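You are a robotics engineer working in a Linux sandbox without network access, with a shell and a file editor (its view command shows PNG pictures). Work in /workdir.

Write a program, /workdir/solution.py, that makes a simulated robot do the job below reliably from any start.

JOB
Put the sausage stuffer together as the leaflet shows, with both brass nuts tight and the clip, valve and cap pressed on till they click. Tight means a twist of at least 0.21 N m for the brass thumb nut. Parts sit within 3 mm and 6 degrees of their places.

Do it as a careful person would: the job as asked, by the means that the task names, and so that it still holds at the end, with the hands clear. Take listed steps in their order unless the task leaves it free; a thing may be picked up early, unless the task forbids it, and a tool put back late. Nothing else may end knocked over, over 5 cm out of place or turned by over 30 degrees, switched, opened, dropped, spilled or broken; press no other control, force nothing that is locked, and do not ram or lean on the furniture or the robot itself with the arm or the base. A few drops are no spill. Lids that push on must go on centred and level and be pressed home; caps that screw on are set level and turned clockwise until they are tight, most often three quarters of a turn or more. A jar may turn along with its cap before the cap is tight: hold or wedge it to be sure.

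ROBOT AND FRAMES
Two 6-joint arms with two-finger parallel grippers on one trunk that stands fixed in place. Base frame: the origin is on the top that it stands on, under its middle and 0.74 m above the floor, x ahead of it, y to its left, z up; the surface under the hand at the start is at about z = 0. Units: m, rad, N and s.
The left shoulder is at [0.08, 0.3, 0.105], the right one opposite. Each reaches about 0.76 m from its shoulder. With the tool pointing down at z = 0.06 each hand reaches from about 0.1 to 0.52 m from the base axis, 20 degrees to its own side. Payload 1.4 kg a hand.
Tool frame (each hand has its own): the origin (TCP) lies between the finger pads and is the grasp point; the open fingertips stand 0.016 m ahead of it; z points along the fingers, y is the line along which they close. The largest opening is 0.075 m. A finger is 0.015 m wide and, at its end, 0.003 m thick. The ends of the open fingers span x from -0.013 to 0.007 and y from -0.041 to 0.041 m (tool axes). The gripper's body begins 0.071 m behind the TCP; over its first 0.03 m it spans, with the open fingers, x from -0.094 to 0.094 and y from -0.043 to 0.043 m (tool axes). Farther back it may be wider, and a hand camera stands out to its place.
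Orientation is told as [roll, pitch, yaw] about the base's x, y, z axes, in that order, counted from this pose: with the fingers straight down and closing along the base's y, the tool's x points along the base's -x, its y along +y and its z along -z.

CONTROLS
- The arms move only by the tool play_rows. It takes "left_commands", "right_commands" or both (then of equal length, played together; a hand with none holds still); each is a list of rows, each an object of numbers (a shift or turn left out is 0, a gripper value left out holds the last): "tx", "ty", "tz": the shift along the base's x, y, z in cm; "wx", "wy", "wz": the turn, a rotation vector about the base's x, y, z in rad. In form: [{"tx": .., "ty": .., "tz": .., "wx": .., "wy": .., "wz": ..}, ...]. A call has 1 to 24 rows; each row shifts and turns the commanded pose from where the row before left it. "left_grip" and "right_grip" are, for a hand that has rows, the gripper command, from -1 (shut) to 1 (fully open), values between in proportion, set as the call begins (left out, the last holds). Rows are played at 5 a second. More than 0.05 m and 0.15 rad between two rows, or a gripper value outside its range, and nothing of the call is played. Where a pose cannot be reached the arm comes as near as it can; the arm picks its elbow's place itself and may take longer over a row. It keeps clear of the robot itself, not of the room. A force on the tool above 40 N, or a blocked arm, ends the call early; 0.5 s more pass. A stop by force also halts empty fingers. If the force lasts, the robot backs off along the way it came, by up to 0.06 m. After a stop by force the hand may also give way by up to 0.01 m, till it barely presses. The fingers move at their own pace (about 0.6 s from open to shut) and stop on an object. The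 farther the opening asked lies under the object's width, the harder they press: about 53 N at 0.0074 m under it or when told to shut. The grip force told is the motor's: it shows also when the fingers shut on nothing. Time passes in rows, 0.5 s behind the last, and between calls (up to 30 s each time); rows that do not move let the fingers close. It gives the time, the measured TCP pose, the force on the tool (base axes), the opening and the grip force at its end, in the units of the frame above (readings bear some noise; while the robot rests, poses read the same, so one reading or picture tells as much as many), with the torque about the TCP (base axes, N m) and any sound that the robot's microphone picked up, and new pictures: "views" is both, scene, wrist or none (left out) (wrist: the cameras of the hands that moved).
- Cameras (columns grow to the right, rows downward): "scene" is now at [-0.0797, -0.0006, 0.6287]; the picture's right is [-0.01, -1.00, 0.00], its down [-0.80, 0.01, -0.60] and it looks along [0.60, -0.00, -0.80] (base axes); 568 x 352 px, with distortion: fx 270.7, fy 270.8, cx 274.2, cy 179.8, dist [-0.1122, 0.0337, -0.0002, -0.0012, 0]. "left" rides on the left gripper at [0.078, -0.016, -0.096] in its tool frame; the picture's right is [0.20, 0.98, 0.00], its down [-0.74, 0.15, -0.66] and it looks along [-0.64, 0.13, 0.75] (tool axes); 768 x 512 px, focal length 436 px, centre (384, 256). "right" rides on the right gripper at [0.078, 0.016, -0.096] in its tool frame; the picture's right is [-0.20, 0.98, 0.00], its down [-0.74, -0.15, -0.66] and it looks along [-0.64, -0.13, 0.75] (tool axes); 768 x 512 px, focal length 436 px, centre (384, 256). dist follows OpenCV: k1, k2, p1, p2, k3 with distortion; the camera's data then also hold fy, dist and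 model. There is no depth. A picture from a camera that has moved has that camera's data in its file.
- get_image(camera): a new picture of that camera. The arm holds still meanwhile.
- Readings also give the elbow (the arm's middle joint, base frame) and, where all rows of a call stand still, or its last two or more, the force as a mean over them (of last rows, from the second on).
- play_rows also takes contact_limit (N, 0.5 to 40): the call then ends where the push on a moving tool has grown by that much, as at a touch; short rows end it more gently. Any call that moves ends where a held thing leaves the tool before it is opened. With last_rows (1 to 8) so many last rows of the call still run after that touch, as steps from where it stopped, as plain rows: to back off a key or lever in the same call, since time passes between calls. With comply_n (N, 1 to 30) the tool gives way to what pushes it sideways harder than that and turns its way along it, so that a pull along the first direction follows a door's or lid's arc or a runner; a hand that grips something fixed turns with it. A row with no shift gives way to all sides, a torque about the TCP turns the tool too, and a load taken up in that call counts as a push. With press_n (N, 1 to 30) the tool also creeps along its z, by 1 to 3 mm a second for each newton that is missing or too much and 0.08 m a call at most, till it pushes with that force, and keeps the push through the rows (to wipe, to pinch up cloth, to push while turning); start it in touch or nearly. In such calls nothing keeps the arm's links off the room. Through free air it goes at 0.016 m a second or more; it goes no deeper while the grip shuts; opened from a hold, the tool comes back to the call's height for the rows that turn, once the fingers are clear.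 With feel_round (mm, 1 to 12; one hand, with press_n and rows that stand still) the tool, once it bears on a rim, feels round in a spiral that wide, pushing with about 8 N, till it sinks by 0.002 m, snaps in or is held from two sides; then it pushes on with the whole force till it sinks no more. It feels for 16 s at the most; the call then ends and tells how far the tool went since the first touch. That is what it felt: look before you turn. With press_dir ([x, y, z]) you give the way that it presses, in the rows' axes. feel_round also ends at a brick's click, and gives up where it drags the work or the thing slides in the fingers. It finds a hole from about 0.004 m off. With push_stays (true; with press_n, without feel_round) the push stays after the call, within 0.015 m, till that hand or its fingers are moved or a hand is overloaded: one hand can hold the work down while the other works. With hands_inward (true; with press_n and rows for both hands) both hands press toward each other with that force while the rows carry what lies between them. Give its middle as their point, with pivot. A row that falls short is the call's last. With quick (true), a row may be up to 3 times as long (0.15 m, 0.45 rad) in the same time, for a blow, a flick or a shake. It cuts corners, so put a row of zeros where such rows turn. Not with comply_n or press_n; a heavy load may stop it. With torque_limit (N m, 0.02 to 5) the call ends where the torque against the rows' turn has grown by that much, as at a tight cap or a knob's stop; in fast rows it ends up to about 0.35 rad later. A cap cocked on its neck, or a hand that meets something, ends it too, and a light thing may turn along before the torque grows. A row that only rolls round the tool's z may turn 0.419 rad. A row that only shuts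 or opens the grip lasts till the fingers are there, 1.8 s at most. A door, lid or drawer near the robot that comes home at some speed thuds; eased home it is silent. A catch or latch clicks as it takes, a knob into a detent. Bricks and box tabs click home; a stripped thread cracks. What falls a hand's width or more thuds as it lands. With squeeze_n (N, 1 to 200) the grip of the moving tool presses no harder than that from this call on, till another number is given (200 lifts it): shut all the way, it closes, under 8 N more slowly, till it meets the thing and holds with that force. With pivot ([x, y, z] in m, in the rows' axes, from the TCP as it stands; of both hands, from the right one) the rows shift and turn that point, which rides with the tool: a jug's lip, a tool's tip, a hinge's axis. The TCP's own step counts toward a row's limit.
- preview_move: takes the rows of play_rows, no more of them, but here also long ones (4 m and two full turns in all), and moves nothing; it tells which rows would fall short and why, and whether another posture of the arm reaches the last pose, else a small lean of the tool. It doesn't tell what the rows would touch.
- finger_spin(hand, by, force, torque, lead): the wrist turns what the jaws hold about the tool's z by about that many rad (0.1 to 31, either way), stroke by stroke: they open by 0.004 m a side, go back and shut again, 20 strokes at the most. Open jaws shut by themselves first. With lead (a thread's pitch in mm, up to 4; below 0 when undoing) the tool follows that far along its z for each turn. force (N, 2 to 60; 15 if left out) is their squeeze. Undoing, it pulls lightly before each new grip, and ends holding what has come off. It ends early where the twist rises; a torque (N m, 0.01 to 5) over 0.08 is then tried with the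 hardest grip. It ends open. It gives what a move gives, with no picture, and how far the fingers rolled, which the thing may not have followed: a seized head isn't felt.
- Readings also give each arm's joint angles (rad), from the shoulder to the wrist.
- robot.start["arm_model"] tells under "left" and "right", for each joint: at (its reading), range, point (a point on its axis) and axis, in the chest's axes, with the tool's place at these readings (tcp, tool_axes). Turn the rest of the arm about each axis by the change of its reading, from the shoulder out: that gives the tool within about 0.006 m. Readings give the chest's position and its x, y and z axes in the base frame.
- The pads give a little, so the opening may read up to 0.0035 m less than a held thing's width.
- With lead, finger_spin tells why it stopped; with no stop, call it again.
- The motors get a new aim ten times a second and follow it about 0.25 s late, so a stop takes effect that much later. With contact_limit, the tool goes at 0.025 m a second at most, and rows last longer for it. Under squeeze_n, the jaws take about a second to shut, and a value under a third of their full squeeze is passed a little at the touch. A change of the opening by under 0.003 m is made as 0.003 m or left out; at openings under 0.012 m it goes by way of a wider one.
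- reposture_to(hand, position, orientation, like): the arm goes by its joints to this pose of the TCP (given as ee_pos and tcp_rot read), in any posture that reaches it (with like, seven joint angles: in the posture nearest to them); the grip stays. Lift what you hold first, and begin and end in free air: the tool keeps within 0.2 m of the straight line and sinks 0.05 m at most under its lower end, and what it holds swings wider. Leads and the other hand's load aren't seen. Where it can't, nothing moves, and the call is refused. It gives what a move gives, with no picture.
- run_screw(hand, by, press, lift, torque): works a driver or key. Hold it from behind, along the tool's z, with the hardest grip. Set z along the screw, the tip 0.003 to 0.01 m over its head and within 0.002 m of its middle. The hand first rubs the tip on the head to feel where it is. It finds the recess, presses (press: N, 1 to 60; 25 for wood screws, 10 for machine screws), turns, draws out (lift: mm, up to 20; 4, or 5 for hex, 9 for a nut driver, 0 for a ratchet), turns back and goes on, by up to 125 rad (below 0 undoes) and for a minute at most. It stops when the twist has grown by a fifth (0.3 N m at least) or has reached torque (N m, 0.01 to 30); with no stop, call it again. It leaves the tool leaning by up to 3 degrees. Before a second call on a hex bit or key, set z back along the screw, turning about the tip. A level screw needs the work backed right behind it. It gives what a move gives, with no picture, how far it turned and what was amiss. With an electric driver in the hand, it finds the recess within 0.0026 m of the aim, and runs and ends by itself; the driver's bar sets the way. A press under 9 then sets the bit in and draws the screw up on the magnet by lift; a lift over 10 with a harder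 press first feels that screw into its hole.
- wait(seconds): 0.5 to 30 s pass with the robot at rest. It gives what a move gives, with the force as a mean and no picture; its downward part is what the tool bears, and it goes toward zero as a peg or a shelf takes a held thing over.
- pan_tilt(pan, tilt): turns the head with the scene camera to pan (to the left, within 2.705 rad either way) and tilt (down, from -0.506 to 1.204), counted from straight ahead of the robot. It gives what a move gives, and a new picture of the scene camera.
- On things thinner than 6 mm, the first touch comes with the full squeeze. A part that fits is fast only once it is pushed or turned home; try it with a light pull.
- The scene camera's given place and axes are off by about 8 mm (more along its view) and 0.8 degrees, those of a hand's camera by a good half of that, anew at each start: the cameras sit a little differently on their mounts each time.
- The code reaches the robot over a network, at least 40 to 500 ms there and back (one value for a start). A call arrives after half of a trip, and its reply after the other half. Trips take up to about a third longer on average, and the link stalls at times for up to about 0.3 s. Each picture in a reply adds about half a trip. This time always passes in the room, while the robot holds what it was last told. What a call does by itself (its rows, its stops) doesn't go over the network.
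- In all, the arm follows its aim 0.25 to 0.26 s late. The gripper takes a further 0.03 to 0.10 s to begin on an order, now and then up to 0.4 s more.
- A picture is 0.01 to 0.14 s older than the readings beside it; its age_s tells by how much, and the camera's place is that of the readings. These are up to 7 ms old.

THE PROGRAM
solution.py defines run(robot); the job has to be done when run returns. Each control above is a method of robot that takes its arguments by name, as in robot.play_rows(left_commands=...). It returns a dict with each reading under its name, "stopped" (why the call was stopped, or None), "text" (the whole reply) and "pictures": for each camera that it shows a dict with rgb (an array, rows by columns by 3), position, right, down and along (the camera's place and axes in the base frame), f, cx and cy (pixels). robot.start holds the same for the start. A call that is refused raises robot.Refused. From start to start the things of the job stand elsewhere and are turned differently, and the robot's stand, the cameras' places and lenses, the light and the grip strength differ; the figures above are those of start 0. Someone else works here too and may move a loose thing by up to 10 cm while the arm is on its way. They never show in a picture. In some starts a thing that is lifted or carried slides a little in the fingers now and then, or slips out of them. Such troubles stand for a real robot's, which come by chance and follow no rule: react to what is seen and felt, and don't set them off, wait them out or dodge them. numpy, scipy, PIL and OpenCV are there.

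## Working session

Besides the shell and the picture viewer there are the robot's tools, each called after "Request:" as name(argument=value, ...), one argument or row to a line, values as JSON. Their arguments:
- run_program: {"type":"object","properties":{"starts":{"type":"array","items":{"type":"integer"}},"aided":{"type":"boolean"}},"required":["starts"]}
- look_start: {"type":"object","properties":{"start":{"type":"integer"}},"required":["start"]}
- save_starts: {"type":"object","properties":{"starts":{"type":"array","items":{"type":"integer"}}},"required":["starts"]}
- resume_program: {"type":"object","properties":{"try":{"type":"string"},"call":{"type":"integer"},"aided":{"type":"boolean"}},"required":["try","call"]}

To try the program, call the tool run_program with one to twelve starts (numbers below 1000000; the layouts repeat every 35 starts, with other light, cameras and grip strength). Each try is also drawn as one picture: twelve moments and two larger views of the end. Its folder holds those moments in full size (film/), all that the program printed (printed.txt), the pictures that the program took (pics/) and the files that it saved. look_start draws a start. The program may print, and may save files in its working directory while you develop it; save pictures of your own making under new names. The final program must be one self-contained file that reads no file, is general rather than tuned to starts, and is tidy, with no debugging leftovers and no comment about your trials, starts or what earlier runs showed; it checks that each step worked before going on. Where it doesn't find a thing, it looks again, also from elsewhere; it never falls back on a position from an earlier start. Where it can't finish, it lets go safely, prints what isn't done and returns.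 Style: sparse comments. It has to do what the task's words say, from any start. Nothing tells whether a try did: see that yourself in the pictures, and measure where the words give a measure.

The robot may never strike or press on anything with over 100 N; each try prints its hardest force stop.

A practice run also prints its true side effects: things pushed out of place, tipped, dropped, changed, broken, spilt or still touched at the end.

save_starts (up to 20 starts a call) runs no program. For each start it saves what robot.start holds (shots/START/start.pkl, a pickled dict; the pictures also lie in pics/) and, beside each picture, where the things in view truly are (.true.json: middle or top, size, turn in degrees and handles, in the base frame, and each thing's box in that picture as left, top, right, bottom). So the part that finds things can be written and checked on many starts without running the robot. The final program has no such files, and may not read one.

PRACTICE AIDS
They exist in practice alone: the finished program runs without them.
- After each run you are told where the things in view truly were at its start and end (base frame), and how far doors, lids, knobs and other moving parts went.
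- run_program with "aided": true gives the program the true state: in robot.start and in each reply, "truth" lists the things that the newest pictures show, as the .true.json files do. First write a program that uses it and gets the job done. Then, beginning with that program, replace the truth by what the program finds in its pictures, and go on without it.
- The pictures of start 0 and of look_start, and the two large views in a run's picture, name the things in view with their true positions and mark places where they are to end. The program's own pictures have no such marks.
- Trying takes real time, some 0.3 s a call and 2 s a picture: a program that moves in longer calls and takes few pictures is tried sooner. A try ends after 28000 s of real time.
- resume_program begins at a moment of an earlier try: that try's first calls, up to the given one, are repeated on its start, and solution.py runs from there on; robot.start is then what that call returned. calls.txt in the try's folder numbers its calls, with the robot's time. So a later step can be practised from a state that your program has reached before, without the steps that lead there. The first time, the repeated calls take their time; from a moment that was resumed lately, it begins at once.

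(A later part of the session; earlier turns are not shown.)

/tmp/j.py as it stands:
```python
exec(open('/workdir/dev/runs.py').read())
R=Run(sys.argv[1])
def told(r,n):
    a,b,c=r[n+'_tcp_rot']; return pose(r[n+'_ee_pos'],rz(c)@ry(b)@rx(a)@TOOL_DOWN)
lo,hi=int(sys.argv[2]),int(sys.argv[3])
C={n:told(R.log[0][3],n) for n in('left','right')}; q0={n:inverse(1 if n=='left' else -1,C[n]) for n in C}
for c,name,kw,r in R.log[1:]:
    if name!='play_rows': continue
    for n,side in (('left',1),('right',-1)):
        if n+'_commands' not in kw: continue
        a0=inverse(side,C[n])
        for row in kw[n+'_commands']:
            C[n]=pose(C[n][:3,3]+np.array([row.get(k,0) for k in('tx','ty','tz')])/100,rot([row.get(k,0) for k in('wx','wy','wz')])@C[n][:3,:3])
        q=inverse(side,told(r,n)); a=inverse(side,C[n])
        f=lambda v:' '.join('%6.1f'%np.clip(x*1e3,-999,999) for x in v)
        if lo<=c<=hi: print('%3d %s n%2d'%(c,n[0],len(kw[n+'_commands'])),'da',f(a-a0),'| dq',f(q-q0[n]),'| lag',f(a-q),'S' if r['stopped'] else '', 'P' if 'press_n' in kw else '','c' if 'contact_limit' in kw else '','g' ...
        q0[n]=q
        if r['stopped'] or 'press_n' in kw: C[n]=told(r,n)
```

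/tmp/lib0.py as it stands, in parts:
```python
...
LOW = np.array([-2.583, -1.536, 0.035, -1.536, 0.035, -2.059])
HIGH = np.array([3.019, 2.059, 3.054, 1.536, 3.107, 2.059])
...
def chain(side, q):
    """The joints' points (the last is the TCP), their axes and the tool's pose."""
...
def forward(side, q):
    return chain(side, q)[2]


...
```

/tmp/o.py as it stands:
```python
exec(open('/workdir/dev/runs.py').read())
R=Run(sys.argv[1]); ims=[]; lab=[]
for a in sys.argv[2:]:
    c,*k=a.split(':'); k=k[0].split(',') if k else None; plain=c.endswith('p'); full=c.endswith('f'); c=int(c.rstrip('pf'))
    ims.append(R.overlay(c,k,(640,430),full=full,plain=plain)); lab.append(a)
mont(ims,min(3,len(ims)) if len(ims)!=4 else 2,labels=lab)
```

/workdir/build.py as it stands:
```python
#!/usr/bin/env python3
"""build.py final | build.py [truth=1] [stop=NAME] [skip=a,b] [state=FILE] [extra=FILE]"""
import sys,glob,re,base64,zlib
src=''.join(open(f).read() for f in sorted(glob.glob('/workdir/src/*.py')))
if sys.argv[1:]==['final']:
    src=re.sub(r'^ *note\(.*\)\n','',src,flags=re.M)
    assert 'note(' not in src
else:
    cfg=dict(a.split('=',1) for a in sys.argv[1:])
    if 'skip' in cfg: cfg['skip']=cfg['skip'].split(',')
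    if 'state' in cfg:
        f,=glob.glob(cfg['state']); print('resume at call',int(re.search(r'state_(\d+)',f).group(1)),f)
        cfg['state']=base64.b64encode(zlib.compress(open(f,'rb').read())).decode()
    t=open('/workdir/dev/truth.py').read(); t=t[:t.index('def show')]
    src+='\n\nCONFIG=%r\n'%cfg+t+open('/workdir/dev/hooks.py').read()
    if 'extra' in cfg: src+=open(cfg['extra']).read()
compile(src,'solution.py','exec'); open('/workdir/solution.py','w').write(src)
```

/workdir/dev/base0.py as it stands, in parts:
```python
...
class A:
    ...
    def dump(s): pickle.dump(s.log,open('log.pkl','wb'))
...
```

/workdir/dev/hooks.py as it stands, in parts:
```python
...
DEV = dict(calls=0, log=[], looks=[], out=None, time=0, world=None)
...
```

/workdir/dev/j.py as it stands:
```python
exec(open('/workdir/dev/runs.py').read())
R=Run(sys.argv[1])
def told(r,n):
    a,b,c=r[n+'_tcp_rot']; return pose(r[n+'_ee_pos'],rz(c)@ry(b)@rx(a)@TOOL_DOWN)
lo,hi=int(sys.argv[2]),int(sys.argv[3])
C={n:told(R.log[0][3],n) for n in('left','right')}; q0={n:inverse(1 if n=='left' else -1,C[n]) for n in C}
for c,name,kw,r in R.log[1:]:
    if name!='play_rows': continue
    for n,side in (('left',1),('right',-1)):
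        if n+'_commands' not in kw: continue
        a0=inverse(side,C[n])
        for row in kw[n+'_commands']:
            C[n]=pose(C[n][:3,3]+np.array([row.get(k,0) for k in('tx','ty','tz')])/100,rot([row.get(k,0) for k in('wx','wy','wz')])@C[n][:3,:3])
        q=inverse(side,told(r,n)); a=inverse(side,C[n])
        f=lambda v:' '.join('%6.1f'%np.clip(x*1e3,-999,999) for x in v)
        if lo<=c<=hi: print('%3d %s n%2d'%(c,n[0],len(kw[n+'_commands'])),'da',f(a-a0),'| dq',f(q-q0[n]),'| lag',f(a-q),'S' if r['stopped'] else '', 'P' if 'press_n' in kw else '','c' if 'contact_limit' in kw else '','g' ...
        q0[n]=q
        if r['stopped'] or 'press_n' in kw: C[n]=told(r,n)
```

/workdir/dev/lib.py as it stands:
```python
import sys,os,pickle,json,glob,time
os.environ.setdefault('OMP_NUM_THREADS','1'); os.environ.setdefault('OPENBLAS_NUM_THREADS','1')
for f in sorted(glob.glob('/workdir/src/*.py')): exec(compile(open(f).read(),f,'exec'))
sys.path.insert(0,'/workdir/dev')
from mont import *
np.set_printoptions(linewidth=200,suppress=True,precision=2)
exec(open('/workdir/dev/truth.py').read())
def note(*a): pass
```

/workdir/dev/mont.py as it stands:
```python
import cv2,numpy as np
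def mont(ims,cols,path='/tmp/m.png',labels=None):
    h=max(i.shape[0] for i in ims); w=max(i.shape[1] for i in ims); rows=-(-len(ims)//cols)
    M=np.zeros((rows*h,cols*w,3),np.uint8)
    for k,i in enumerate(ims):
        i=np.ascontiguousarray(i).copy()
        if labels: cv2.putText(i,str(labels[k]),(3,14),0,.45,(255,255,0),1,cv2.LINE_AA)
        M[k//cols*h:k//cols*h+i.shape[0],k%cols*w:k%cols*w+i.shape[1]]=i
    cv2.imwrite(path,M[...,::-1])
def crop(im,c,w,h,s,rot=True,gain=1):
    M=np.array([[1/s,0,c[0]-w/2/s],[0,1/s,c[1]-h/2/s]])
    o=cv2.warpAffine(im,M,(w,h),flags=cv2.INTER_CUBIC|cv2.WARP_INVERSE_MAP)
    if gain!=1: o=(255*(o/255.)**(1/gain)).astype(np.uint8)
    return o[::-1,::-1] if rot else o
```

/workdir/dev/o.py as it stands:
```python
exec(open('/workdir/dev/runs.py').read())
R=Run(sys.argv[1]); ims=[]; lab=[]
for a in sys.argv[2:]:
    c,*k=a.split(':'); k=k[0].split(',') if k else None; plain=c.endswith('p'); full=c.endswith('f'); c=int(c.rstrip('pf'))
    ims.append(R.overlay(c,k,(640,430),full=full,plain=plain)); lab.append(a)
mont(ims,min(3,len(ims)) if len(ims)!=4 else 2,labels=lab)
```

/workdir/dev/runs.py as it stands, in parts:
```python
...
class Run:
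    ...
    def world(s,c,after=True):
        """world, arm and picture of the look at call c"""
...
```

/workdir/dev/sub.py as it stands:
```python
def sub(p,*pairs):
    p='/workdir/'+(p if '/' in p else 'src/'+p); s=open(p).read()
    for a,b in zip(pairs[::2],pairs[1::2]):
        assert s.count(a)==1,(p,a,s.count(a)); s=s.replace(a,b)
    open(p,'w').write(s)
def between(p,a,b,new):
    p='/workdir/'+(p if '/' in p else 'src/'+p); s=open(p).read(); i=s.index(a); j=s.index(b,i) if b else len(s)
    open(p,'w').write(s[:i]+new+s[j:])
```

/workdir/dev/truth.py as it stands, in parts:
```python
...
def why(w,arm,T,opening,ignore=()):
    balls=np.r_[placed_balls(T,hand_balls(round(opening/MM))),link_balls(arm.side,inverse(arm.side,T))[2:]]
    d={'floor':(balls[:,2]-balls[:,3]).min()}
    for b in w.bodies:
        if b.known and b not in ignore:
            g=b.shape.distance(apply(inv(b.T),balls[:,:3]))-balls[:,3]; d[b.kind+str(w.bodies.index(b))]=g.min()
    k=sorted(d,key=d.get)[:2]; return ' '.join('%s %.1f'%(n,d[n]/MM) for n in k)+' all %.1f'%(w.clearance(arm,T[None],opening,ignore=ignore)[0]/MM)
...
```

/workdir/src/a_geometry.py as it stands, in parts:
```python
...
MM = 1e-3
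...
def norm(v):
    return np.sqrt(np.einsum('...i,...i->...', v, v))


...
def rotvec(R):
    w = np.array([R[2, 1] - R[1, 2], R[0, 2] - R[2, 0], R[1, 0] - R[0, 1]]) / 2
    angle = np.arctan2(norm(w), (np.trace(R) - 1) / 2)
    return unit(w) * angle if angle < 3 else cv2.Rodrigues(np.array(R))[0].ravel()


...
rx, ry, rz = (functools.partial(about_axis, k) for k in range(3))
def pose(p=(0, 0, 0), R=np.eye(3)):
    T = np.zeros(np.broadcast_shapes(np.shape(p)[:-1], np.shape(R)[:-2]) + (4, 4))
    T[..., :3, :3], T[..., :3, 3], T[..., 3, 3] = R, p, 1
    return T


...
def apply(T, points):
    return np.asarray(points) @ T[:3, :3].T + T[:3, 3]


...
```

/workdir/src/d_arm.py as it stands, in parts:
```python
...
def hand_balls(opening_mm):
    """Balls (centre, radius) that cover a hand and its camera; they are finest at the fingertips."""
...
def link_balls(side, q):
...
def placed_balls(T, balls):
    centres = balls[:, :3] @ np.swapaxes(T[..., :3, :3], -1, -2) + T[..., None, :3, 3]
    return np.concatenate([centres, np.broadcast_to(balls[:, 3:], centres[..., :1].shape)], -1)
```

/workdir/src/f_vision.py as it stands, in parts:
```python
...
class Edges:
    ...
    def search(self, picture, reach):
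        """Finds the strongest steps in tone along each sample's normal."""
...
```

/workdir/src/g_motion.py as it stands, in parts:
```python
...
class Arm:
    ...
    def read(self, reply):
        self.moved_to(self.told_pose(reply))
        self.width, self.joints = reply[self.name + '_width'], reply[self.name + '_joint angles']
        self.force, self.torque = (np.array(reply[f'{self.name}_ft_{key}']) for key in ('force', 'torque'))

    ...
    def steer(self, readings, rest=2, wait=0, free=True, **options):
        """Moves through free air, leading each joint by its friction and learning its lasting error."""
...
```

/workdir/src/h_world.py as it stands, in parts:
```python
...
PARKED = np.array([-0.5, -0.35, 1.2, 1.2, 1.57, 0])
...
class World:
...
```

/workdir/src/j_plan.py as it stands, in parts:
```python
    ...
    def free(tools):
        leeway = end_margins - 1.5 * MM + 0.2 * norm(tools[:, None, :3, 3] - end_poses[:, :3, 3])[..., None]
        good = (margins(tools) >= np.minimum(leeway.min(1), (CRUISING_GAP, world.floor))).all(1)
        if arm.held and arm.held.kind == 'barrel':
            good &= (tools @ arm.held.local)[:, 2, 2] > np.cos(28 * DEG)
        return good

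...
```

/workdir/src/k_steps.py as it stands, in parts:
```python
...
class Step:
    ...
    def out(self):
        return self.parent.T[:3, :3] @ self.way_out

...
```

```bash
cd /workdir; python3 - <<'E'
exec(open('/workdir/dev/sub.py').read())
sub('dev/j.py',"    if name!='play_rows': continue\n","""    if name=='reposture_to':
        n=kw['hand']; C[n]=told({n+'_tcp_rot':kw['orientation'],n+'_ee_pos':kw['position']},n)
    if name!='play_rows': continue
""","        if r['stopped'] or 'press_n' in kw: C[n]=told(r,n)","")
E
python3 dev/j.py 017_start3 92 131 | grep " l "; python3 dev/j.py 017_start3 200 230 | grep " l "; python3 - <<'E'
exec(open('/workdir/dev/runs.py').read())
R=Run('017_start3')
print(R.byc[118][2]['text'])
for c in (116,119,123,126,212,216,220):
    st=R.looks[c][3]; a=st['arms'][0]; print(c,'aim-q',(a[4]-a[1])*1e3,'bias',a[5]*1e3,'doubt',np.sqrt(a[7])*1e3)
E
```

```text
 92 l n 4 da    0.8   11.6   18.7  -19.8    0.8   18.3 | dq    0.5    5.2   21.6  -23.7    2.0    0.6 | lag    0.1    0.2   -5.0  -44.7   22.4   -0.7   c 
 93 l n 8 da    0.0    0.0    0.0    0.0    0.0    0.0 | dq   -0.7   -7.5   21.5  -23.9    1.4    0.7 | lag    0.8    7.7  -26.5  -20.7   21.1   -1.4  P  
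 97 l n 1 da    0.0    0.0    0.0    0.0    0.0    0.0 | dq   -0.5   -2.5   -9.2  -24.7    9.4   -2.0 | lag   -0.5   -0.4    2.0  -13.1    7.0   -8.0    g
 98 l n11 da    2.9  -90.3  -20.9  111.0   -5.5    8.8 | dq    2.2  -79.2  -28.6   97.7   -1.7   -1.1 | lag    0.3  -11.4    9.6    0.2    3.2    1.9    
103 l n24 da -999.0 -960.8  999.0    5.2 -570.0 -728.9 | dq -999.0 -968.7  999.0   15.4 -545.1 -703.2 | lag   -9.2   -3.6    7.4  -10.0  -21.7  -23.8    g
104 l n 7 da -224.7 -215.5  239.2  -22.8 -121.6 -144.7 | dq -109.7 -107.8  117.6   -9.2  -62.3  -80.2 | lag -124.2 -111.2  129.0  -23.6  -81.1  -88.3    g
106 l n 7 da  160.6   52.0  211.2 -369.0   50.4  167.0 | dq  125.8   63.1  197.7 -333.1    9.7  108.4 | lag  -89.4 -122.4  142.5  -59.5  -40.4  -29.7    
107 l n 3 da  -19.2  -35.6   27.4  -34.7   23.9   27.0 | dq  -24.7  -33.0   29.8  -37.6   17.3   19.1 | lag  -83.8 -125.0  140.2  -56.6  -33.9  -21.9    
109 l n 4 da   58.9   68.7   37.8 -130.7   37.4   59.5 | dq   52.4   51.4   35.9 -112.2   35.8   56.2 | lag  -77.3 -107.6  142.2  -75.1  -32.2  -18.6    
110 l n 3 da   -6.0    2.2    2.4  -13.4    3.2    5.6 | dq   -4.8   10.3   -1.4   -9.4    8.3    4.8 | lag  -78.5 -115.6  146.0  -79.1  -37.3  -17.9    
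111 l n 6 da   46.0   59.8   19.5 -101.3   23.4   38.7 | dq   31.2   47.8   13.1  -76.9    9.2   22.9 | lag  -63.7 -103.7  152.4 -103.4  -23.0   -2.1   c 
112 l n 3 da    4.0    3.0    4.7  -16.7    6.7    7.6 | dq   -4.0    4.9    6.5  -17.3   -0.9    3.3 | lag  -55.7 -105.6  150.6 -102.8  -15.4    2.3   c 
113 l n 3 da    5.1    1.2    1.7   -5.1    1.4    5.7 | dq   12.7   -1.9    2.4   -5.4    9.4    8.3 | lag  -63.2 -102.5  149.9 -102.5  -23.4   -0.3   c 
114 l n 1 da    0.0    0.0    0.0    0.0    0.0    0.0 | dq   -7.1   -0.7    2.0   -4.2   -1.5    1.2 | lag  -56.1 -101.8  147.8  -98.2  -21.9   -1.5    g
115 l n 7 da  -11.5  -72.5 -102.3  177.3  -10.3  -15.1 | dq   -2.2  -50.6  -97.8  136.7    0.7    0.9 | lag  -65.4 -123.7  143.3  -57.6  -32.9  -17.6    
117 l n24 da  798.5  540.3 -616.0  189.1  672.7  808.5 | dq  689.7  498.0 -632.5  233.6  553.8  736.4 | lag   43.4  -81.4  159.9 -102.1   86.0   54.5    
118 l n15 da  307.1  275.1 -229.5  -33.0  258.2  293.4 | dq  299.1  237.3 -216.8  -17.6  263.7  311.2 | lag   51.4  -43.5  147.1 -117.6   80.4   36.7    
121 l n 6 da   54.8   54.2   12.6  -59.2  127.4   64.4 | dq   49.1   41.9   22.1  -40.2  105.9   34.8 | lag   57.1  -31.2  137.6 -136.6  101.9   66.3    
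122 l n 5 da   25.3   16.6  -10.7  -15.3    9.4   12.3 | dq   25.7   12.0    0.1  -18.2   15.0   15.5 | lag   56.7  -26.6  126.9 -133.6   96.3   63.2    
125 l n13 da    9.7    2.7   37.7  -50.6  -32.6   -1.6 | dq    8.4    0.5   35.7  -66.8  -21.3    3.6 | lag   58.1  -24.3  128.8 -117.4   85.0   57.9    
128 l n13 da    7.3   13.3   20.6  -21.9    0.1  -16.9 | dq    8.2   13.0   13.8  -23.1   -2.2   -0.3 | lag   57.1  -24.1  135.6 -116.3   87.3   41.3   c 
131 l n 3 da    6.4  -16.0  -45.3   76.7   18.9   -3.9 | dq    5.0   -1.2  -49.3   55.1    5.4   -4.2 | lag   58.5  -38.8  139.6  -94.6  100.8   41.6    
200 l n 4 da  -43.5   18.6 -116.4   90.6   60.8   80.9 | dq  -48.5   24.3 -125.2  105.2   56.5   83.8 | lag   19.3   -6.4    9.9   -7.4   30.0    1.9    
203 l n19 da -306.7  349.6  691.8  153.7 -498.7 -999.0 | dq -280.5  341.1  706.6  125.5 -445.3 -999.0 | lag   -6.9    2.0   -4.8   20.7  -23.4  -40.8    g
205 l n 6 da   84.5    8.5  143.7 -197.7  -47.5   85.5 | dq   82.8   11.6  138.1 -175.8  -44.9   60.1 | lag   -5.2   -1.2    0.8   -1.1  -25.9  -15.4    
206 l n 3 da   -9.6   -6.4    1.0   -3.4   -3.8    3.5 | dq   -6.5    0.0    3.9   -9.6   -7.7    7.2 | lag   -8.3   -7.6   -2.1    5.0  -22.0  -19.1    
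208 l n 4 da   36.6   13.5   44.9  -71.4   13.9   32.7 | dq   31.0    4.9   47.2  -69.2    2.0   25.9 | lag   -2.7    1.0   -4.4    2.9  -10.1  -12.3    
209 l n 5 da   22.1   10.0   32.9  -55.6   -1.6   28.5 | dq   24.7   13.7   30.1  -55.3   -0.7   32.4 | lag   -5.3   -2.8   -1.6    2.6  -11.0  -16.1   c 
210 l n 1 da    0.0    0.0    0.0    0.0    0.0    0.0 | dq   -1.3    0.3   -0.5    0.4   -1.0   -0.4 | lag   -4.0   -3.0   -1.1    2.2  -10.0  -15.8    g
211 l n 7 da    2.1  -37.8  -88.0  133.5   -2.4    0.5 | dq    6.1  -34.2  -79.1  115.0    1.8    3.7 | lag   -8.1   -6.6   -9.9   20.6  -14.2  -19.0    
213 l n24 da  814.2  130.1 -762.3   68.9  412.5  999.0 | dq  806.8  130.0 -774.2   96.5  395.7  999.0 | lag   -0.8   -6.4    2.0   -7.0    2.5    0.6    
214 l n24 da  448.8  388.4 -357.3   49.4  441.1  999.0 | dq  443.2  383.8 -350.7   43.3  418.9  999.0 | lag    4.9   -1.8   -4.6   -0.9   24.7    1.2    
215 l n 4 da    1.5   67.2    5.9    5.6   44.2  109.6 | dq    2.1   57.0   15.2    1.6   42.1  117.9 | lag    4.3    8.3  -13.9    3.1   26.8   -7.1    
218 l n 3 da    4.2    0.9   18.8  -58.0   41.5   11.9 | dq    0.6    0.4    4.8   -3.2    4.7    3.8 | lag    8.0    8.9    0.0  -51.7   63.5    1.0    
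219 l n 3 da    2.1    1.2    3.7   -5.2   20.0    5.0 | dq   -0.9    1.7   -2.0    0.8    3.2    1.2 | lag   10.9    8.4    5.8  -57.7   80.4    4.8    
222 l n 7 da    2.2  -16.3   40.8  -35.3   14.7    0.8 | dq   -0.2   -6.4   30.1  -17.5   12.6    0.3 | lag   13.3   -1.5   16.6  -75.6   82.4    5.4    
225 l n11 da    2.8  -11.7   60.3  -69.4   10.4    1.6 | dq   -2.7   -2.8    8.8   -7.9   -0.3    0.5 | lag   18.8  -10.4   68.1 -137.1   93.1    6.5 S  c 
228 l n 3 da   13.5    8.1  -17.4  -30.5   31.3   14.2 | dq    5.0   -0.1   -5.9   -0.8    2.1    1.1 | lag   27.3   -2.2   56.5 -166.8  122.2   19.6    
229 l n 3 da    4.6    4.9   -8.6  -18.7   21.1    3.9 | dq   -1.1    5.5  -13.4    2.5   -0.7   -0.3 | lag   33.0   -2.8   61.3 -188.0  143.9   23.8    
time_s: 260.5
left_ee_pos: [0.3923, 0.0885, 0.11]
left_tcp_rot: [-0.079, -0.655, 0.037]
left_ft_force: [-0.2, -0.3, 2.9]
left_mean force: [-0.65, -0.54, 2.11]
left_ft_torque: [0.03, 0.04, 0.03]
left_width: 0.0207
left_grasp_force: 57.5
left_joint angles: [0.646, 0.089, 0.0, 1.873, 0.599, 1.897, 0.557]
left_elbow: [0.0951, 0.2741, 0.3681]
right_ee_pos: [0.2992, -0.4344, 0.4003]
right_tcp_rot: [0.028, -1.045, -0.588]
right_ft_force: [0.4, 0.8, -0.5]
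right_mean force: [-0.13, -0.08, -0.19]
right_ft_torque: [-0.09, -0.06, -0.02]
right_width: 0.0749
right_grasp_force: 0.1
right_joint angles: [-0.48, -0.314, 0.0, 1.192, 1.22, 1.635, 0.054]
right_elbow: [0.005, -0.2721, 0.3559]
left joints allow a turn about the tool's z of: [2.618, -1.396]
chest position: [-0.0001, -0.0001, 0.105]
chest axes: [[1.0, 0.0, 0.0], [0.0, 1.0, 0.0], [0.0, 0.0, 1.0]]
head pan, tilt: [-0.016, 0.916]
116 aim-q [ -65.43 -123.67  143.35  -57.59  -32.94  -17.59] bias [ -66.25 -119.96  146.23  -66.39  -32.4   -14.49] doubt [0.77 2.33 2.88 3.48 5.79 6.13]
119 aim-q [  51.41  -43.54  147.1  -117.57   80.44   36.72] bias [  -7.99  -67.25  144.54 -106.99   80.68   36.52] doubt [0.7  2.1  2.67 3.41 2.44 2.81]
123 aim-q [  56.75  -26.61  126.86 -133.63   96.28   63.17] bias [  30.03  -42.3   137.03 -123.56   91.24   51.93] doubt [0.58 1.54 2.13 2.45 1.73 1.92]
126 aim-q [  58.06  -24.35  128.82 -117.41   85.     57.94] bias [  38.64  -38.34  132.43 -115.94   90.87   51.85] doubt [0.56 1.59 1.92 2.52 1.77 2.23]
212 aim-q [ -8.06  -6.55  -9.97  20.65 -14.17 -19.01] bias [ -6.91  -4.37  -6.82  12.14 -19.13 -25.77] doubt [0.77 2.32 2.88 3.48 5.79 2.88]
216 aim-q [  4.32   8.37 -13.94   3.16  26.76  -7.13] bias [ -1.89   3.23 -14.84  -4.49  19.46 -16.54] doubt [0.7  2.1  2.67 3.41 2.44 2.67]
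220 aim-q [ 10.91   8.44   5.75 -57.69  80.35   4.8 ] bias [  2.41   5.04  -7.34 -14.94  53.33 -10.74] doubt [0.68 1.73 2.22 3.35 1.56 2.22]
```

```bash
cd /workdir; python3 - <<'E'
exec(open('/workdir/dev/runs.py').read())
R=Run('017_start3')
for c in (103,104):
    print([t for t in R.byc[c][2]['text'].splitlines() if not t.startswith(('right','chest','head'))], R.byc[c][2]['stopped'])
print(R.byc[104][1])
w,arm,pic=R.world(220)
print(why(w,arm,arm.T,arm.width,[arm.held]))
E
python3 dev/o.py 017_start3 220f 221f 105f 124f
```

```text
['time_s: 234.3', 'left_ee_pos: [0.2645, 0.3247, 0.1044]', 'left_tcp_rot: [-0.079, -0.701, -0.33]', 'left_ft_force: [1.8, 0.0, 1.5]', 'left_ft_torque: [0.03, 0.08, 0.07]', 'left_width: 0.0347', 'left_grasp_force: 0.0', 'left_joint angles: [-0.412, -0.634, 0.0, 2.419, 0.85, 1.056, -0.635]', 'left_elbow: [-0.0648, 0.2449, 0.3181]', "left joints allow a turn about the tool's z of: [1.396, -3.142]"] None
['time_s: 235.6', 'left_ee_pos: [0.2457, 0.3299, 0.0871]', 'left_tcp_rot: [-0.06, -0.745, -0.323]', 'left_ft_force: [2.6, -0.8, 1.8]', 'left_ft_torque: [0.01, 0.1, 0.07]', 'left_width: 0.0347', 'left_grasp_force: 0.0', 'left_joint angles: [-0.522, -0.74, 0.0, 2.536, 0.84, 0.993, -0.714]', 'left_elbow: [-0.0769, 0.2211, 0.3]', "left hand out of reach, approached as far as the arm can: row 3 (row 3: the arm would meet the robot's body; short by 0.007 m and 0.017 rad)", "left joints allow a turn about the tool's z of: [1.396, 0.0]"] None
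{'left_commands': [{'tx': -0.79901, 'ty': 0.26928, 'tz': -0.69767, 'wx': -0.00201, 'wy': -0.01677, 'wz': 0.01125}, {'tx': -0.74961, 'ty': 0.21337, 'tz': -0.72466, 'wx': -0.00112, 'wy': -0.01771, 'wz': 0.0117}, {'tx': -0.69645, 'ty': 0.1652, 'tz': -0.75023, 'wx': -0.00016, 'wy': -0.01858, 'wz': 0.01217}, {'tx': -0.6404, 'ty': 0.12506, 'tz': -0.77429, 'wx': 0.00088, 'wy': -0.0194, 'wz': 0.01266}, {'tx': -0.56917, 'ty': 0.10357, 'tz': -0.79028, 'wx': 0.00248, 'wy': -0.02077, 'wz': 0.01317}, {'tx': 0.0, 'ty': 0.0, 'tz': 0.0, 'wx': 0.0, 'wy': 0.0, 'wz': 0.0}, {'tx': 0.0, 'ty': 0.0, 'tz': 0.0, 'wx': 0.0, 'wy': 0.0, 'wz': 0.0}], 'squeeze_n': 200, 'left_grip': -0.06666666666666654}
frame0 31.9 barrel3 35.7 all 28.2
```

View /tmp/m.png

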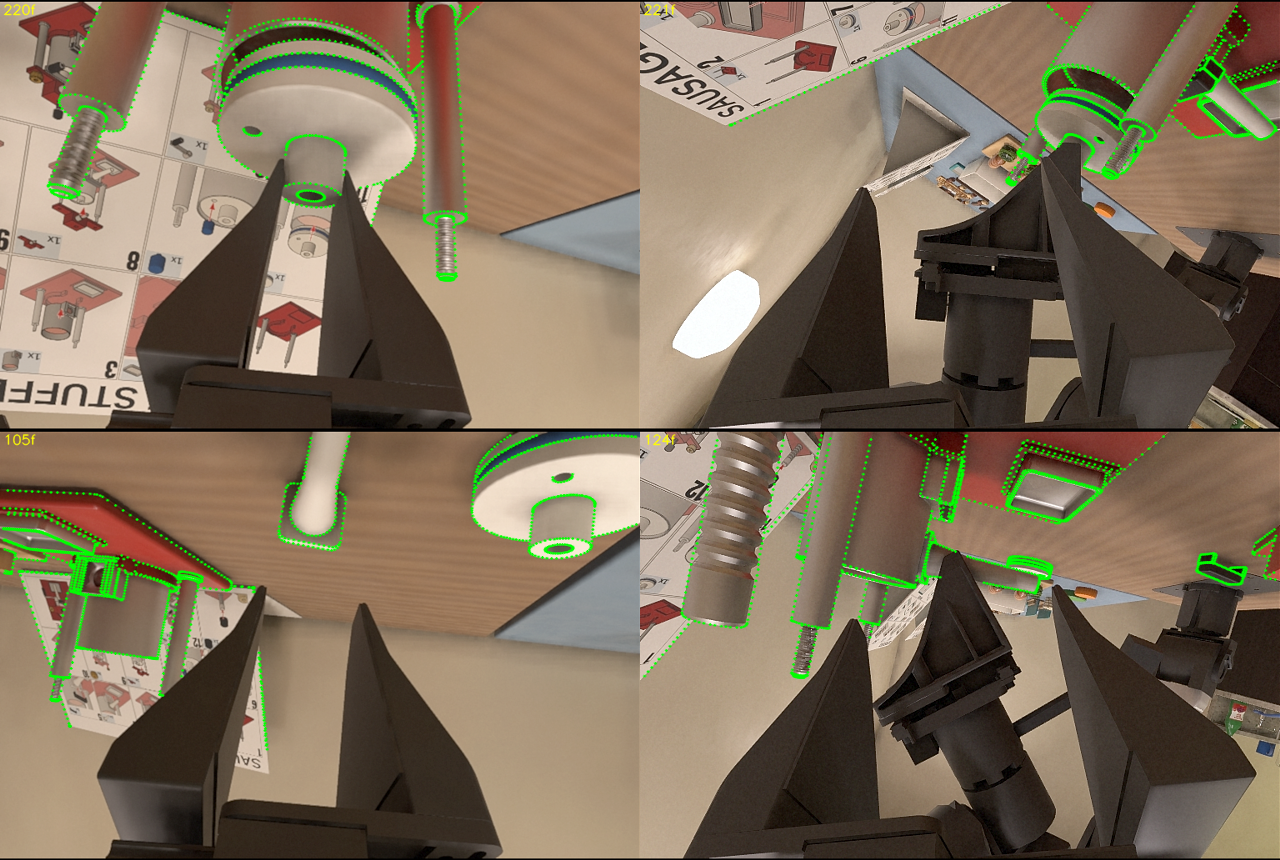

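```bash
cd /workdir; python3 - <<'E'
exec(open('/workdir/dev/runs.py').read())
import re
for d in sorted(glob.glob('runs/01[3-7]*')):
    R=Run(os.path.basename(d))
    for c,name,kw,r in R.log:
        for t in r['text'].splitlines():
            if t.startswith(('left','right')) and not re.match(r'(left|right)(_| joints allow| camera)',t):
                n=t.split()[0]; o='left' if n=='right' else 'right'
                print(d[5:],c,t[:170],np.array(r.get(n+'_joint angles',0)))
print(R.byc[5][2].keys())
E
```

```text
Traceback (most recent call last):
  File "<stdin>", line 4, in <module>
  File "<string>", line 12, in __init__
ValueError: too many values to unpack (expected 4)
```

```bash
cd /workdir; python3 - <<'E'
import re,glob,pickle,numpy as np
np.set_printoptions(precision=2,suppress=True)
for d in sorted(glob.glob('runs/0*/log.pkl')):
    for k,e in enumerate(pickle.load(open(d,'rb'))):
        r=e[-1]
        if not isinstance(r,dict): continue
        for t in r.get('text','').splitlines():
            if t.startswith(('left','right')) and not re.match(r'(left|right)(_| joints allow| camera)',t):
                n=t.split()[0]; o='left' if n=='right' else 'right'
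                print(d[5:-8],k,t[:190],np.array(r.get(n+'_joint angles',0)))
print(r.keys())
E
```

```text
Traceback (most recent call last):
  File "<stdin>", line 5, in <module>
KeyError: -1
```

```bash
cd /workdir; python3 - <<'E'
import re,glob,pickle,numpy as np
np.set_printoptions(precision=2,suppress=True)
for d in sorted(glob.glob('runs/0*/log.pkl')):
    for k,e in enumerate(pickle.load(open(d,'rb'))):
        r=e if isinstance(e,dict) else e[-1]
        if not isinstance(r,dict): continue
        for t in r.get('text','').splitlines():
            if t.startswith(('left','right')) and not re.match(r'(left|right)(_| joints allow| camera)',t):
                n=t.split()[0]; o='left' if n=='right' else 'right'
                print(d[5:-8],k,t[:190],np.array(r.get(n+'_joint angles',0)))
print(r.keys())
E
```

```text
003_start0 0 left hand out of reach, approached as far as the arm can: row 5 (row 5: joint 4 at its end (1 is at the shoulder); short by 0.029 m and 0.07 rad) [0.09 0.23 0.   1.09 1.52 1.59 0.08]
003_start0 1 left hand out of reach, approached as far as the arm can: row 1 (row 1: joint 4 at its end (1 is at the shoulder); short by 0.01 m and 0.0 rad) [0.12 0.25 0.   1.05 1.53 1.59 0.1 ]
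003_start0 2 left hand out of reach, approached as far as the arm can: row 4 (row 4: joint 4 at its end (1 is at the shoulder); short by 0.021 m and 0.017 rad) [0.24 0.56 0.   0.62 1.53 1.62 0.14]
003_start0 3 left hand out of reach, approached as far as the arm can: row 1 (row 1: joint 4 at its end (1 is at the shoulder); short by 0.021 m and 0.0 rad) [0.26 0.57 0.   0.59 1.54 1.64 0.16]
003_start0 4 left hand out of reach, approached as far as the arm can: row 1 (row 1: joint 4 at its end (1 is at the shoulder); short by 0.019 m and 0.0 rad) [0.28 0.58 0.   0.59 1.54 1.64 0.17]
003_start0 5 left hand out of reach, approached as far as the arm can: row 1 (row 1: joint 4 at its end (1 is at the shoulder); short by 0.02 m and 0.0 rad) [0.29 0.59 0.   0.57 1.54 1.65 0.19]
003_start0 6 left hand out of reach, approached as far as the arm can: row 1 (row 1: joint 4 at its end (1 is at the shoulder); short by 0.02 m and 0.0 rad) [0.31 0.6  0.   0.55 1.53 1.66 0.2 ]
007_start27 39 left hand out of reach, approached as far as the arm can: row 1 (row 1: the arm would meet the robot's body; short by 0.004 m and 0.105 rad) [ 0.8  -1.09  0.    2.55  0.88  1.33 -0.65]
007_start27 41 left hand out of reach, approached as far as the arm can: row 1 (row 1: the arm would meet the robot's body; short by 0.002 m and 0.122 rad) [ 0.8  -1.09  0.    2.55  0.88  1.33 -0.65]
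007_start27 43 left hand out of reach, approached as far as the arm can: row 1 (row 1: the arm would meet the robot's body; short by 0.013 m and 0.105 rad) [ 0.8  -1.09  0.    2.55  0.88  1.33 -0.65]
007_start27 45 left hand out of reach, approached as far as the arm can: row 1 (row 1: the arm would meet the robot's body; short by 0.002 m and 0.122 rad) [ 0.8  -1.09  0.    2.55  0.88  1.33 -0.65]
017_start12 83 left hand out of reach, approached as far as the arm can: row 7 (row 7: the arm would meet the other arm; short by 0.007 m and 0.0 rad) [ 0.93  0.4   0.    1.59  1.19  1.59 -0.63]
017_start3 104 left hand out of reach, approached as far as the arm can: row 3 (row 3: the arm would meet the robot's body; short by 0.007 m and 0.017 rad) [-0.52 -0.74  0.    2.54  0.84  0.99 -0.71]
017_start3 218 left hand out of reach, approached as far as the arm can: row 1 (row 1: the arm would meet the other arm; short by 0.011 m and 0.052 rad) [0.61 0.58 0.   0.95 1.28 1.93 0.8 ]
017_start3 228 left hand out of reach, approached as far as the arm can: row 1 (row 1: the arm would meet the other arm; short by 0.008 m and 0.035 rad) [0.61 0.57 0.   0.98 1.25 1.94 0.8 ]
017_start3 229 left hand out of reach, approached as far as the arm can: row 1 (row 1: the arm would meet the other arm; short by 0.005 m and 0.035 rad) [0.61 0.58 0.   0.97 1.25 1.94 0.8 ]
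017_start3 238 left hand out of reach, approached as far as the arm can: row 1, 2, 3 (row 1: the arm would meet the robot's body; short by 0.0 m and 0.0 rad) [0.62 0.55 0.   1.05 1.2  1.96 0.8 ]
017_start3 239 left hand out of reach, approached as far as the arm can: row 1 (row 1: the arm would meet the other arm; short by 0.005 m and 0.017 rad) [0.62 0.55 0.   1.05 1.2  1.96 0.8 ]
017_start3 240 left hand out of reach, approached as far as the arm can: row 1 (row 1: the arm would meet the robot's body; short by 0.0 m and 0.0 rad) [0.62 0.55 0.   1.05 1.2  1.96 0.8 ]
dict_keys(['stopped', 'text', 'taken', 'truth', 'pictures'])
```

```bash
cd /workdir; cat > /tmp/x.py <<'E'

def _run(robot):
    world = World(robot); DEV['world'] = world
    for b in world.bodies: b.known = False
    L, R = world.arms
    rng = np.random.default_rng(int(abs(robot.start['left_ee_pos'][0] * 1e4 + robot.start['right_ee_pos'][1] * 3e4)))
    LOW[2] = .45
    data = []
    def balls(side, q):
        T = forward(side, q)
        return np.r_[link_balls(side, q), placed_balls(T, hand_balls(75))[::4]]
    def dist(a, b):
        return (norm(a[:, None, :3] - b[:, :3]) - a[:, None, 3] - b[:, 3]).min()
    def own(q):
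        a = balls(1, q)
        return min(dist(a[12:], np.array([[.06, .3, z, .05] for z in (0, .04, .08, .12)])), dist(a[18:], a[:4]),
                   dist(a, np.array([[-.05, 0, z, .05] for z in np.arange(0, .7, .04)])))
    def probe(f, q0):
        for _ in range(3000):
            q = rng.uniform(LOW + .05, HIGH - .05); q[0] = rng.uniform(-1, 2)
            if forward(1, q)[2, 3] > 0.0 and forward(1, q)[2, 2] < .3 and f(q) < 0: break
        else: return
        ts = np.linspace(0, 1, 60); d = np.array([f(q0 + t * (q - q0)) for t in ts])
        t0 = ts[np.argmax(d < min(.085, d[0] - .005))]; t1 = ts[np.argmax(d < -.005)] if (d < -.005).any() else 1
        ts = np.r_[np.linspace(0, t0, 7)[1:], np.linspace(t0, t1, 19)[1:]]
        qs = q0 + ts[:, None] * (q - q0)
        P = [forward(1, L.aim), *forward(1, qs)]
        rows = [dict(zip(('tx', 'ty', 'tz', 'wx', 'wy', 'wz'), np.r_[100 * (B[:3, 3] - A[:3, 3]), rotvec(B[:3, :3] @ A[:3, :3].T)].round(5).tolist())) for A, B in zip(P, P[1:])]
        try:
            r = robot.robot.preview_move(left_commands=rows)
        except robot.Refused as e:
            return
        data.append((qs, R.q.copy(), r['text']))
    for a in world.arms: a.steer([a.q + (PARKED - a.q) * t for t in np.linspace(0, 1, 12)[1:]])
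    for k in range(250): probe(own, L.aim)
    for k in range(6):
        for _ in range(9999):
            q = rng.uniform(LOW + .2, HIGH - .2); q[0] = rng.uniform(0.2, 1.1); q[4] = rng.uniform(1, 2.1); T = forward(-1, q)
            way = R.aim + np.linspace(0, 1, 15)[1:, None] * (q - R.aim)
            if .25 < T[2, 3] < .4 and .2 < T[0, 3] < .42 and T[2, 2] < 0 and all(balls(-1, w)[6:, 2].min() > .22 and balls(-1, w)[:, 0].max() < .5 and dist(balls(-1, w), balls(1, L.q)) > .12 for w in way): break
        else: continue
        R.steer(way)
        theirs = balls(-1, R.q)
        for j in range(60): probe(lambda q: dist(balls(1, q), theirs), L.aim)
    pickle.dump(data, open('guard.pkl', 'wb')); print(len(data), data[0][2][:600], data[-1][2][:600])
E
./build.py truth=1 extra=/tmp/x.py
```

```text
(no output)
```

Request:
run_program(
  starts=[0,1],
)

```text
start 0: the program ran to its end; ended at 96 s after 618 calls; force stops 0; side effects: none; picture: runs/018_start0/film.png
truly, at the start (base frame, m): stuffer frame middle [0.425, 0.046, 0.086], turned -2.0 degrees; drip pan middle [0.255, 0.012, 0.007], turned -5.0 degrees; filled barrel middle [0.467, 0.246, 0.048], turned -77.0 degrees; stuffing horn middle [0.379, 0.367, 0.012], turned -93.0 degrees; piston middle [0.237, 0.126, 0.018], turned 121.0 degrees; gear yoke middle [0.262, -0.166, 0.023], turned -84.0 degrees; toothed rod middle [0.438, -0.12, 0.075], turned -90.0 degrees; crank middle [0.324, -0.339, 0.01], turned -69.0 degrees; horn clip middle [0.311, 0.419, 0.009], turned -173.0 degrees; air valve middle [0.5, -0.181, 0.007], turned -84.0 degrees; brass thumb nut middle [0.537, -0.255, 0.009], turned 56.0 degrees; brass thumb nut middle [0.363, -0.104, 0.009], turned 28.0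 degrees; rod cap middle [0.361, -0.167, 0.011], turned 161.0 degrees; parts board middle [0.438, -0.225, 0.017], turned -90.0 degrees; drying arm middle [0.398, -0.497, 0.019], turned -90.0 degrees; drying arm middle [0.438, -0.497, 0.019], turned -90.0 degrees
truly, at the end (base frame, m): stuffer frame middle [0.425, 0.046, 0.086], turned -2.0 degrees; drip pan middle [0.255, 0.012, 0.007], turned -5.0 degrees; filled barrel middle [0.467, 0.246, 0.048], turned -77.0 degrees; stuffing horn middle [0.379, 0.367, 0.012], turned -93.0 degrees; piston middle [0.237, 0.126, 0.018], turned 121.0 degrees; gear yoke middle [0.262, -0.166, 0.023], turned -84.0 degrees; toothed rod middle [0.438, -0.12, 0.075], turned -90.0 degrees; crank middle [0.324, -0.339, 0.01], turned -69.0 degrees; horn clip middle [0.311, 0.419, 0.009], turned -173.0 degrees; air valve middle [0.5, -0.181, 0.007], turned -84.0 degrees; brass thumb nut middle [0.537, -0.255, 0.009], turned 56.0 degrees; brass thumb nut middle [0.363, -0.104, 0.009], turned 28.0 degrees; rod cap middle [0.361, -0.167, 0.011], turned 161.0 degrees; parts board middle [0.438, -0.225, 0.017], turned -90.0 degrees; leaflet middle [0.646, 0.058, 0.133], turned -89.0 degrees; broccoli rabe bundle middle [0.323, 0.555, 0.026], turned -20.0 degrees
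610 every row is in reach left hand would fall short: row 19, 20, 21, 22, 23, 24 (row 19: the arm would meet the other arm; short by 0.007 m and 0.0 rad; no clear posture reaches the last pose from here; it does with the tool turned by [0.052, 0.035, -0.244] rad about the base axes)
calls 8 robot 88s real 145s cpu 40s MB 185

start 1: the program ran to its end; ended at 190 s after 619 calls; force stops 0; side effects: none; picture: runs/018_start1/film.png
truly, at the start (base frame, m): stuffer frame middle [0.414, 0.062, 0.086], turned -85.0 degrees; drip pan middle [0.587, 0.326, 0.007], turned 42.0 degrees; filled barrel middle [0.466, 0.231, 0.048], turned -95.0 degrees; stuffing horn middle [0.263, 0.274, 0.012], turned -125.0 degrees; piston middle [0.164, 0.119, 0.018], turned -39.0 degrees; gear yoke middle [0.196, -0.159, 0.023], turned 34.0 degrees; toothed rod middle [0.438, -0.12, 0.075], turned -90.0 degrees; crank middle [0.281, -0.315, 0.01], turned -68.0 degrees; horn clip middle [0.433, 0.352, 0.009], turned -28.0 degrees; air valve middle [0.351, -0.122, 0.007], turned 109.0 degrees; brass thumb nut middle [0.544, -0.247, 0.009], turned 35.0 degrees; brass thumb nut middle [0.389, -0.255, 0.012], turned 126.0 degrees; rod cap middle [0.357, -0.329, 0.011], turned 79.0 degrees; parts board middle [0.438, -0.225, 0.017], turned -90.0 degrees; drying arm middle [0.398, -0.497, 0.019], turned -90.0 degrees; drying arm middle [0.438, -0.497, 0.019], turned -90.0 degrees
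truly, at the end (base frame, m): stuffer frame middle [0.414, 0.062, 0.086], turned -85.0 degrees; drip pan middle [0.587, 0.326, 0.007], turned 42.0 degrees; filled barrel middle [0.466, 0.231, 0.048], turned -95.0 degrees; stuffing horn middle [0.263, 0.274, 0.012], turned -125.0 degrees; piston middle [0.164, 0.119, 0.018], turned -39.0 degrees; gear yoke middle [0.196, -0.159, 0.023], turned 34.0 degrees; toothed rod middle [0.438, -0.12, 0.075], turned -90.0 degrees; crank middle [0.281, -0.315, 0.01], turned -68.0 degrees; horn clip middle [0.433, 0.352, 0.009], turned -28.0 degrees; air valve middle [0.351, -0.122, 0.007], turned 109.0 degrees; brass thumb nut middle [0.544, -0.247, 0.009], turned 35.0 degrees; brass thumb nut middle [0.389, -0.255, 0.012], turned 126.0 degrees; rod cap middle [0.357, -0.329, 0.011], turned 79.0 degrees; leaflet middle [0.642, 0.05, 0.133], turned -90.0 degrees; broccoli rabe bundle middle [0.323, 0.555, 0.026], turned -20.0 degrees; broccoli rabe bundle middle [0.253, 0.555, 0.026], turned -90.0 degrees
610 left hand would fall short: row 18, 19, 20, 21, 22, 23, 24 (row 18: the arm would meet the other arm; short by 0.004 m and 0.0 rad; no clear posture reaches the last pose from here; it does with the tool turned by [-0.209, 0.209, -0.436] rad about the base axes) every row is in reach
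calls 9 robot 174s real 201s cpu 41s MB 185
```

```bash
cd /workdir; cat > /tmp/g.py <<'E'
exec(open('/workdir/dev/lib.py').read())
D=sum((pickle.load(open(f,'rb')) for f in glob.glob('runs/018*/guard.pkl')),[])
ev=[]; why_=collections.Counter()
for qs,qr,t in D:
    m=re.search(r'\(row (\d+): ([^;]*);',t)
    k=int(m.group(1))-1 if m else 24; r=m.group(2) if m else 'free'; why_[r[:30]]+=1
    ev.append((qs,qr,k,r))
print(why_)
def groups(side,q):
    L=link_balls(side,q); H=placed_balls(forward(side,q),hand_balls(75)); hb=hand_balls(75)
    return dict(upper=L[:6],fore=L[6:12],wrist=L[12:],finger=H[hb[:,3]<.003],body=H[abs(hb[:,3]-.007)<1e-4],cam=H[hb[:,3]>.01])
def dist(a,b): return (norm(a[:,None,:3]-b[:,:3])-a[:,None,3]-b[:,3]).min()
if __name__=='__main__':
  res=collections.defaultdict(list)
  for qs,qr,k,r in ev:
    if 'other arm' in r and k>=6:
        A,B=groups(1,qs[k]),groups(-1,qr); d={tuple(sorted((a,b))):dist(A[a],B[b]) for a in A for b in B if 1}
        d={(a,b):dist(A[a],B[b]) for a in A for b in B}; p=min(d,key=d.get); res[tuple(sorted(p))].append(d[p]/MM)
    if 'body' in r and k>=6:
        A=groups(1,qs[k]); B=dict(base=np.array([[.06,.3,z,.05] for z in (0,.04,.08,.12)]),pole=np.array([[-.05,0,z,.05] for z in np.arange(0,.7,.02)]),upperown=A['upper'][:4])
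        d={(a,b):dist(A[a],B[b]) for a in A for b in B if not (a in('upper','fore') and b!='pole')}; p=min(d,key=d.get); res[p].append(d[p]/MM)
  for p,v in sorted(res.items()): print(p,len(v),np.percentile(v,[0,25,50,75,90,100]).round())
  print('early',collections.Counter((k,r[-10:]) for _,_,k,r in ev if k<6))
E
python3 /tmp/g.py
```

```text
Counter({'free': 584, 'the arm would meet the other a': 450, "the arm would meet the robot's": 186})
('body', 'base') 17 [-20.  -6.  -0.  10.  25.  42.]
('body', 'body') 56 [-12. -10.  -6.  -0.  14.  51.]
('body', 'cam') 31 [-24. -15.  -7.  10.  28.  41.]
('body', 'finger') 54 [-8. -6. -5.  1. 16. 43.]
('body', 'fore') 30 [-7.  5. 14. 26. 36. 55.]
('body', 'pole') 21 [-15.  -8.  -4.   2.  14.  40.]
('body', 'upper') 18 [-24. -12.  -6.  24.  48.  65.]
('body', 'upperown') 41 [-14. -11.  -6.  11.  39.  48.]
('body', 'wrist') 36 [-22. -11.  -6.   4.  16.  25.]
('cam', 'base') 5 [-27.  -5.  -1.   0.   6.  10.]
('cam', 'cam') 3 [-20. -19. -19.   1.  13.  21.]
('cam', 'finger') 7 [-18. -11.  -8.  -7.  -0.   9.]
('cam', 'fore') 4 [-10.  -0.   8.  16.  21.  25.]
('cam', 'pole') 10 [-21.  -4.   1.  14.  40.  58.]
('cam', 'upper') 8 [-19. -10.  -6.  -4.  -3.  -1.]
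('cam', 'upperown') 56 [-26. -12.  -5.   0.   4.  27.]
('cam', 'wrist') 9 [-26. -16.  -7.  -1.   4.  17.]
('finger', 'base') 5 [-12. -10.  -8.  -7.   3.  10.]
('finger', 'fore') 52 [-12.  -2.   4.   9.  16.  49.]
('finger', 'pole') 14 [-16.  -3.  10.  21.  28.  48.]
('finger', 'upper') 24 [-19.  -9.   1.  29.  44.  48.]
('finger', 'upperown') 3 [-11. -10.  -8.  -7.  -7.  -6.]
('finger', 'wrist') 105 [-15.  -7.  -1.   6.  12.  56.]
('fore', 'pole') 9 [-41.  -2.   1.  25.  37.  53.]
('upper', 'pole') 1 [108. 108. 108. 108. 108. 108.]
('upper', 'wrist') 4 [-26. -21. -18. -10.   4.  14.]
('wrist', 'base') 1 [36. 36. 36. 36. 36. 36.]
('wrist', 'pole') 1 [10. 10. 10. 10. 10. 10.]
('wrist', 'upperown') 2 [-9. -8. -8. -7. -7. -7.]
early Counter({(5, ' other arm'): 9})
```

```bash
cd /workdir; cat > /tmp/g2.py <<'E'
__name__='x'; exec(open('/tmp/g.py').read())
def frames(side,q):
    turns=(rz(-side*q[0]),ry(q[1]),ry(q[2]),ry(q[3]),rx(-side*(q[4]-np.pi/2)),rz(-side*q[5])); P=chain(side,q)[0]; R=np.eye(3); out=[]
    for k,t in enumerate(turns): R=R@t; out.append(pose(P[k] if k<5 else P[6],R))
    return out
STAT=np.array([[.06,.3,z,.045] for z in (0,.04,.08,.12)]+[[-.05,0,z,.04] for z in np.arange(0,.7,.02)])
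def allb(side,q): g=groups(side,q); return np.concatenate([g[k][::3] if k in('finger',) else g[k] for k in g])
def sd(p,B):
    d,k=cKDTree(B[:,:3]).query(p,k=6); return (d-B[k,3]).min(1)
tail=[];free=[]
for qs,qr,k,r in ev:
    if 6<=k<24:
        A=groups(1,qs[k]); a=allb(1,qs[k])
        d=dist(a,allb(-1,qr)) if 'other' in r else min(dist(a[12:],STAT),dist(a,STAT[4:]),dist(a[18:],a[:4]))
        if d>.012: tail.append((qs[k],qr,r,d))
    if k>=7: free.append((qs[k-1],qr))
print(len(tail),len(free))
G=np.stack(np.meshgrid(*[np.arange(-.16,.161,.02)]*2,np.arange(-.3,.32,.02),indexing='ij'),-1).reshape(-1,3)
for link in (5,4,3,2,1):
    g=G[(G[:,2]<.04)] if link==5 else G[(G[:,2]>-.1)&(abs(G[:,:2]).max(1)<.13)]
    def dd(ql,qr,r):
        a,b=allb(1,ql),allb(-1,qr); pl=apply(frames(1,ql)[link],g); pr=apply(frames(-1,qr)[link],g*(1,-1,1))
        o=np.minimum(sd(pl,b),sd(pr,a)); s=sd(pl,np.r_[STAT,a[:4]] if link>2 else STAT[4:])
        return o if 'other' in r else s if 'body' in r else np.minimum(o,s)
    ex=np.array([dd(*t[:3])<.008 for t in tail]); vi=np.sum([dd(*f,'')<-.008 for f in free[::2]],0)
    sc=ex.sum(0)-3*vi
    print('link',link,[((g[k]/MM).round().tolist(),int(ex[:,k].sum()),int(vi[k])) for k in np.argsort(-sc)[:6]],flush=True)
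E
time python3 /tmp/g2.py
```

```text
Counter({'free': 584, 'the arm would meet the other a': 450, "the arm would meet the robot's": 186})
133 1208
link 5 [([-0.0, -160.0, 20.0], 30, 6), ([-100.0, 120.0, -160.0], 8, 0), ([-160.0, -20.0, -140.0], 14, 2), ([20.0, -140.0, -260.0], 11, 1), ([-160.0, 120.0, -140.0], 11, 1), ([-0.0, -160.0, 0.0], 16, 3)]
link 4 [([-120.0, -40.0, 20.0], 26, 3), ([-100.0, -0.0, 20.0], 16, 0), ([-100.0, -20.0, 20.0], 19, 1), ([-120.0, -40.0, 0.0], 18, 1), ([-100.0, -40.0, 20.0], 20, 2), ([-100.0, -20.0, 0.0], 13, 0)]
link 3 [([-100.0, -20.0, 100.0], 26, 2), ([-100.0, -0.0, 100.0], 19, 0), ([-100.0, -40.0, 80.0], 22, 2), ([-100.0, -20.0, 80.0], 17, 1), ([-120.0, -20.0, 60.0], 14, 0), ([100.0, -40.0, 260.0], 16, 1)]
link 2 [([-20.0, -120.0, 40.0], 17, 0), ([20.0, -80.0, 140.0], 13, 0), ([-0.0, -120.0, 40.0], 13, 0), ([20.0, -80.0, 60.0], 12, 0), ([-20.0, -100.0, 40.0], 12, 0), ([-40.0, -100.0, 100.0], 15, 1)]
link 1 [([20.0, -120.0, 300.0], 16, 0), ([-0.0, -120.0, 300.0], 13, 0), ([20.0, -100.0, 300.0], 13, 0), ([40.0, -100.0, 280.0], 12, 0), ([80.0, -100.0, 260.0], 12, 0), ([60.0, -100.0, 280.0], 15, 1)]
real	0m46.565s
user	0m46.399s
sys	0m0.026s
```

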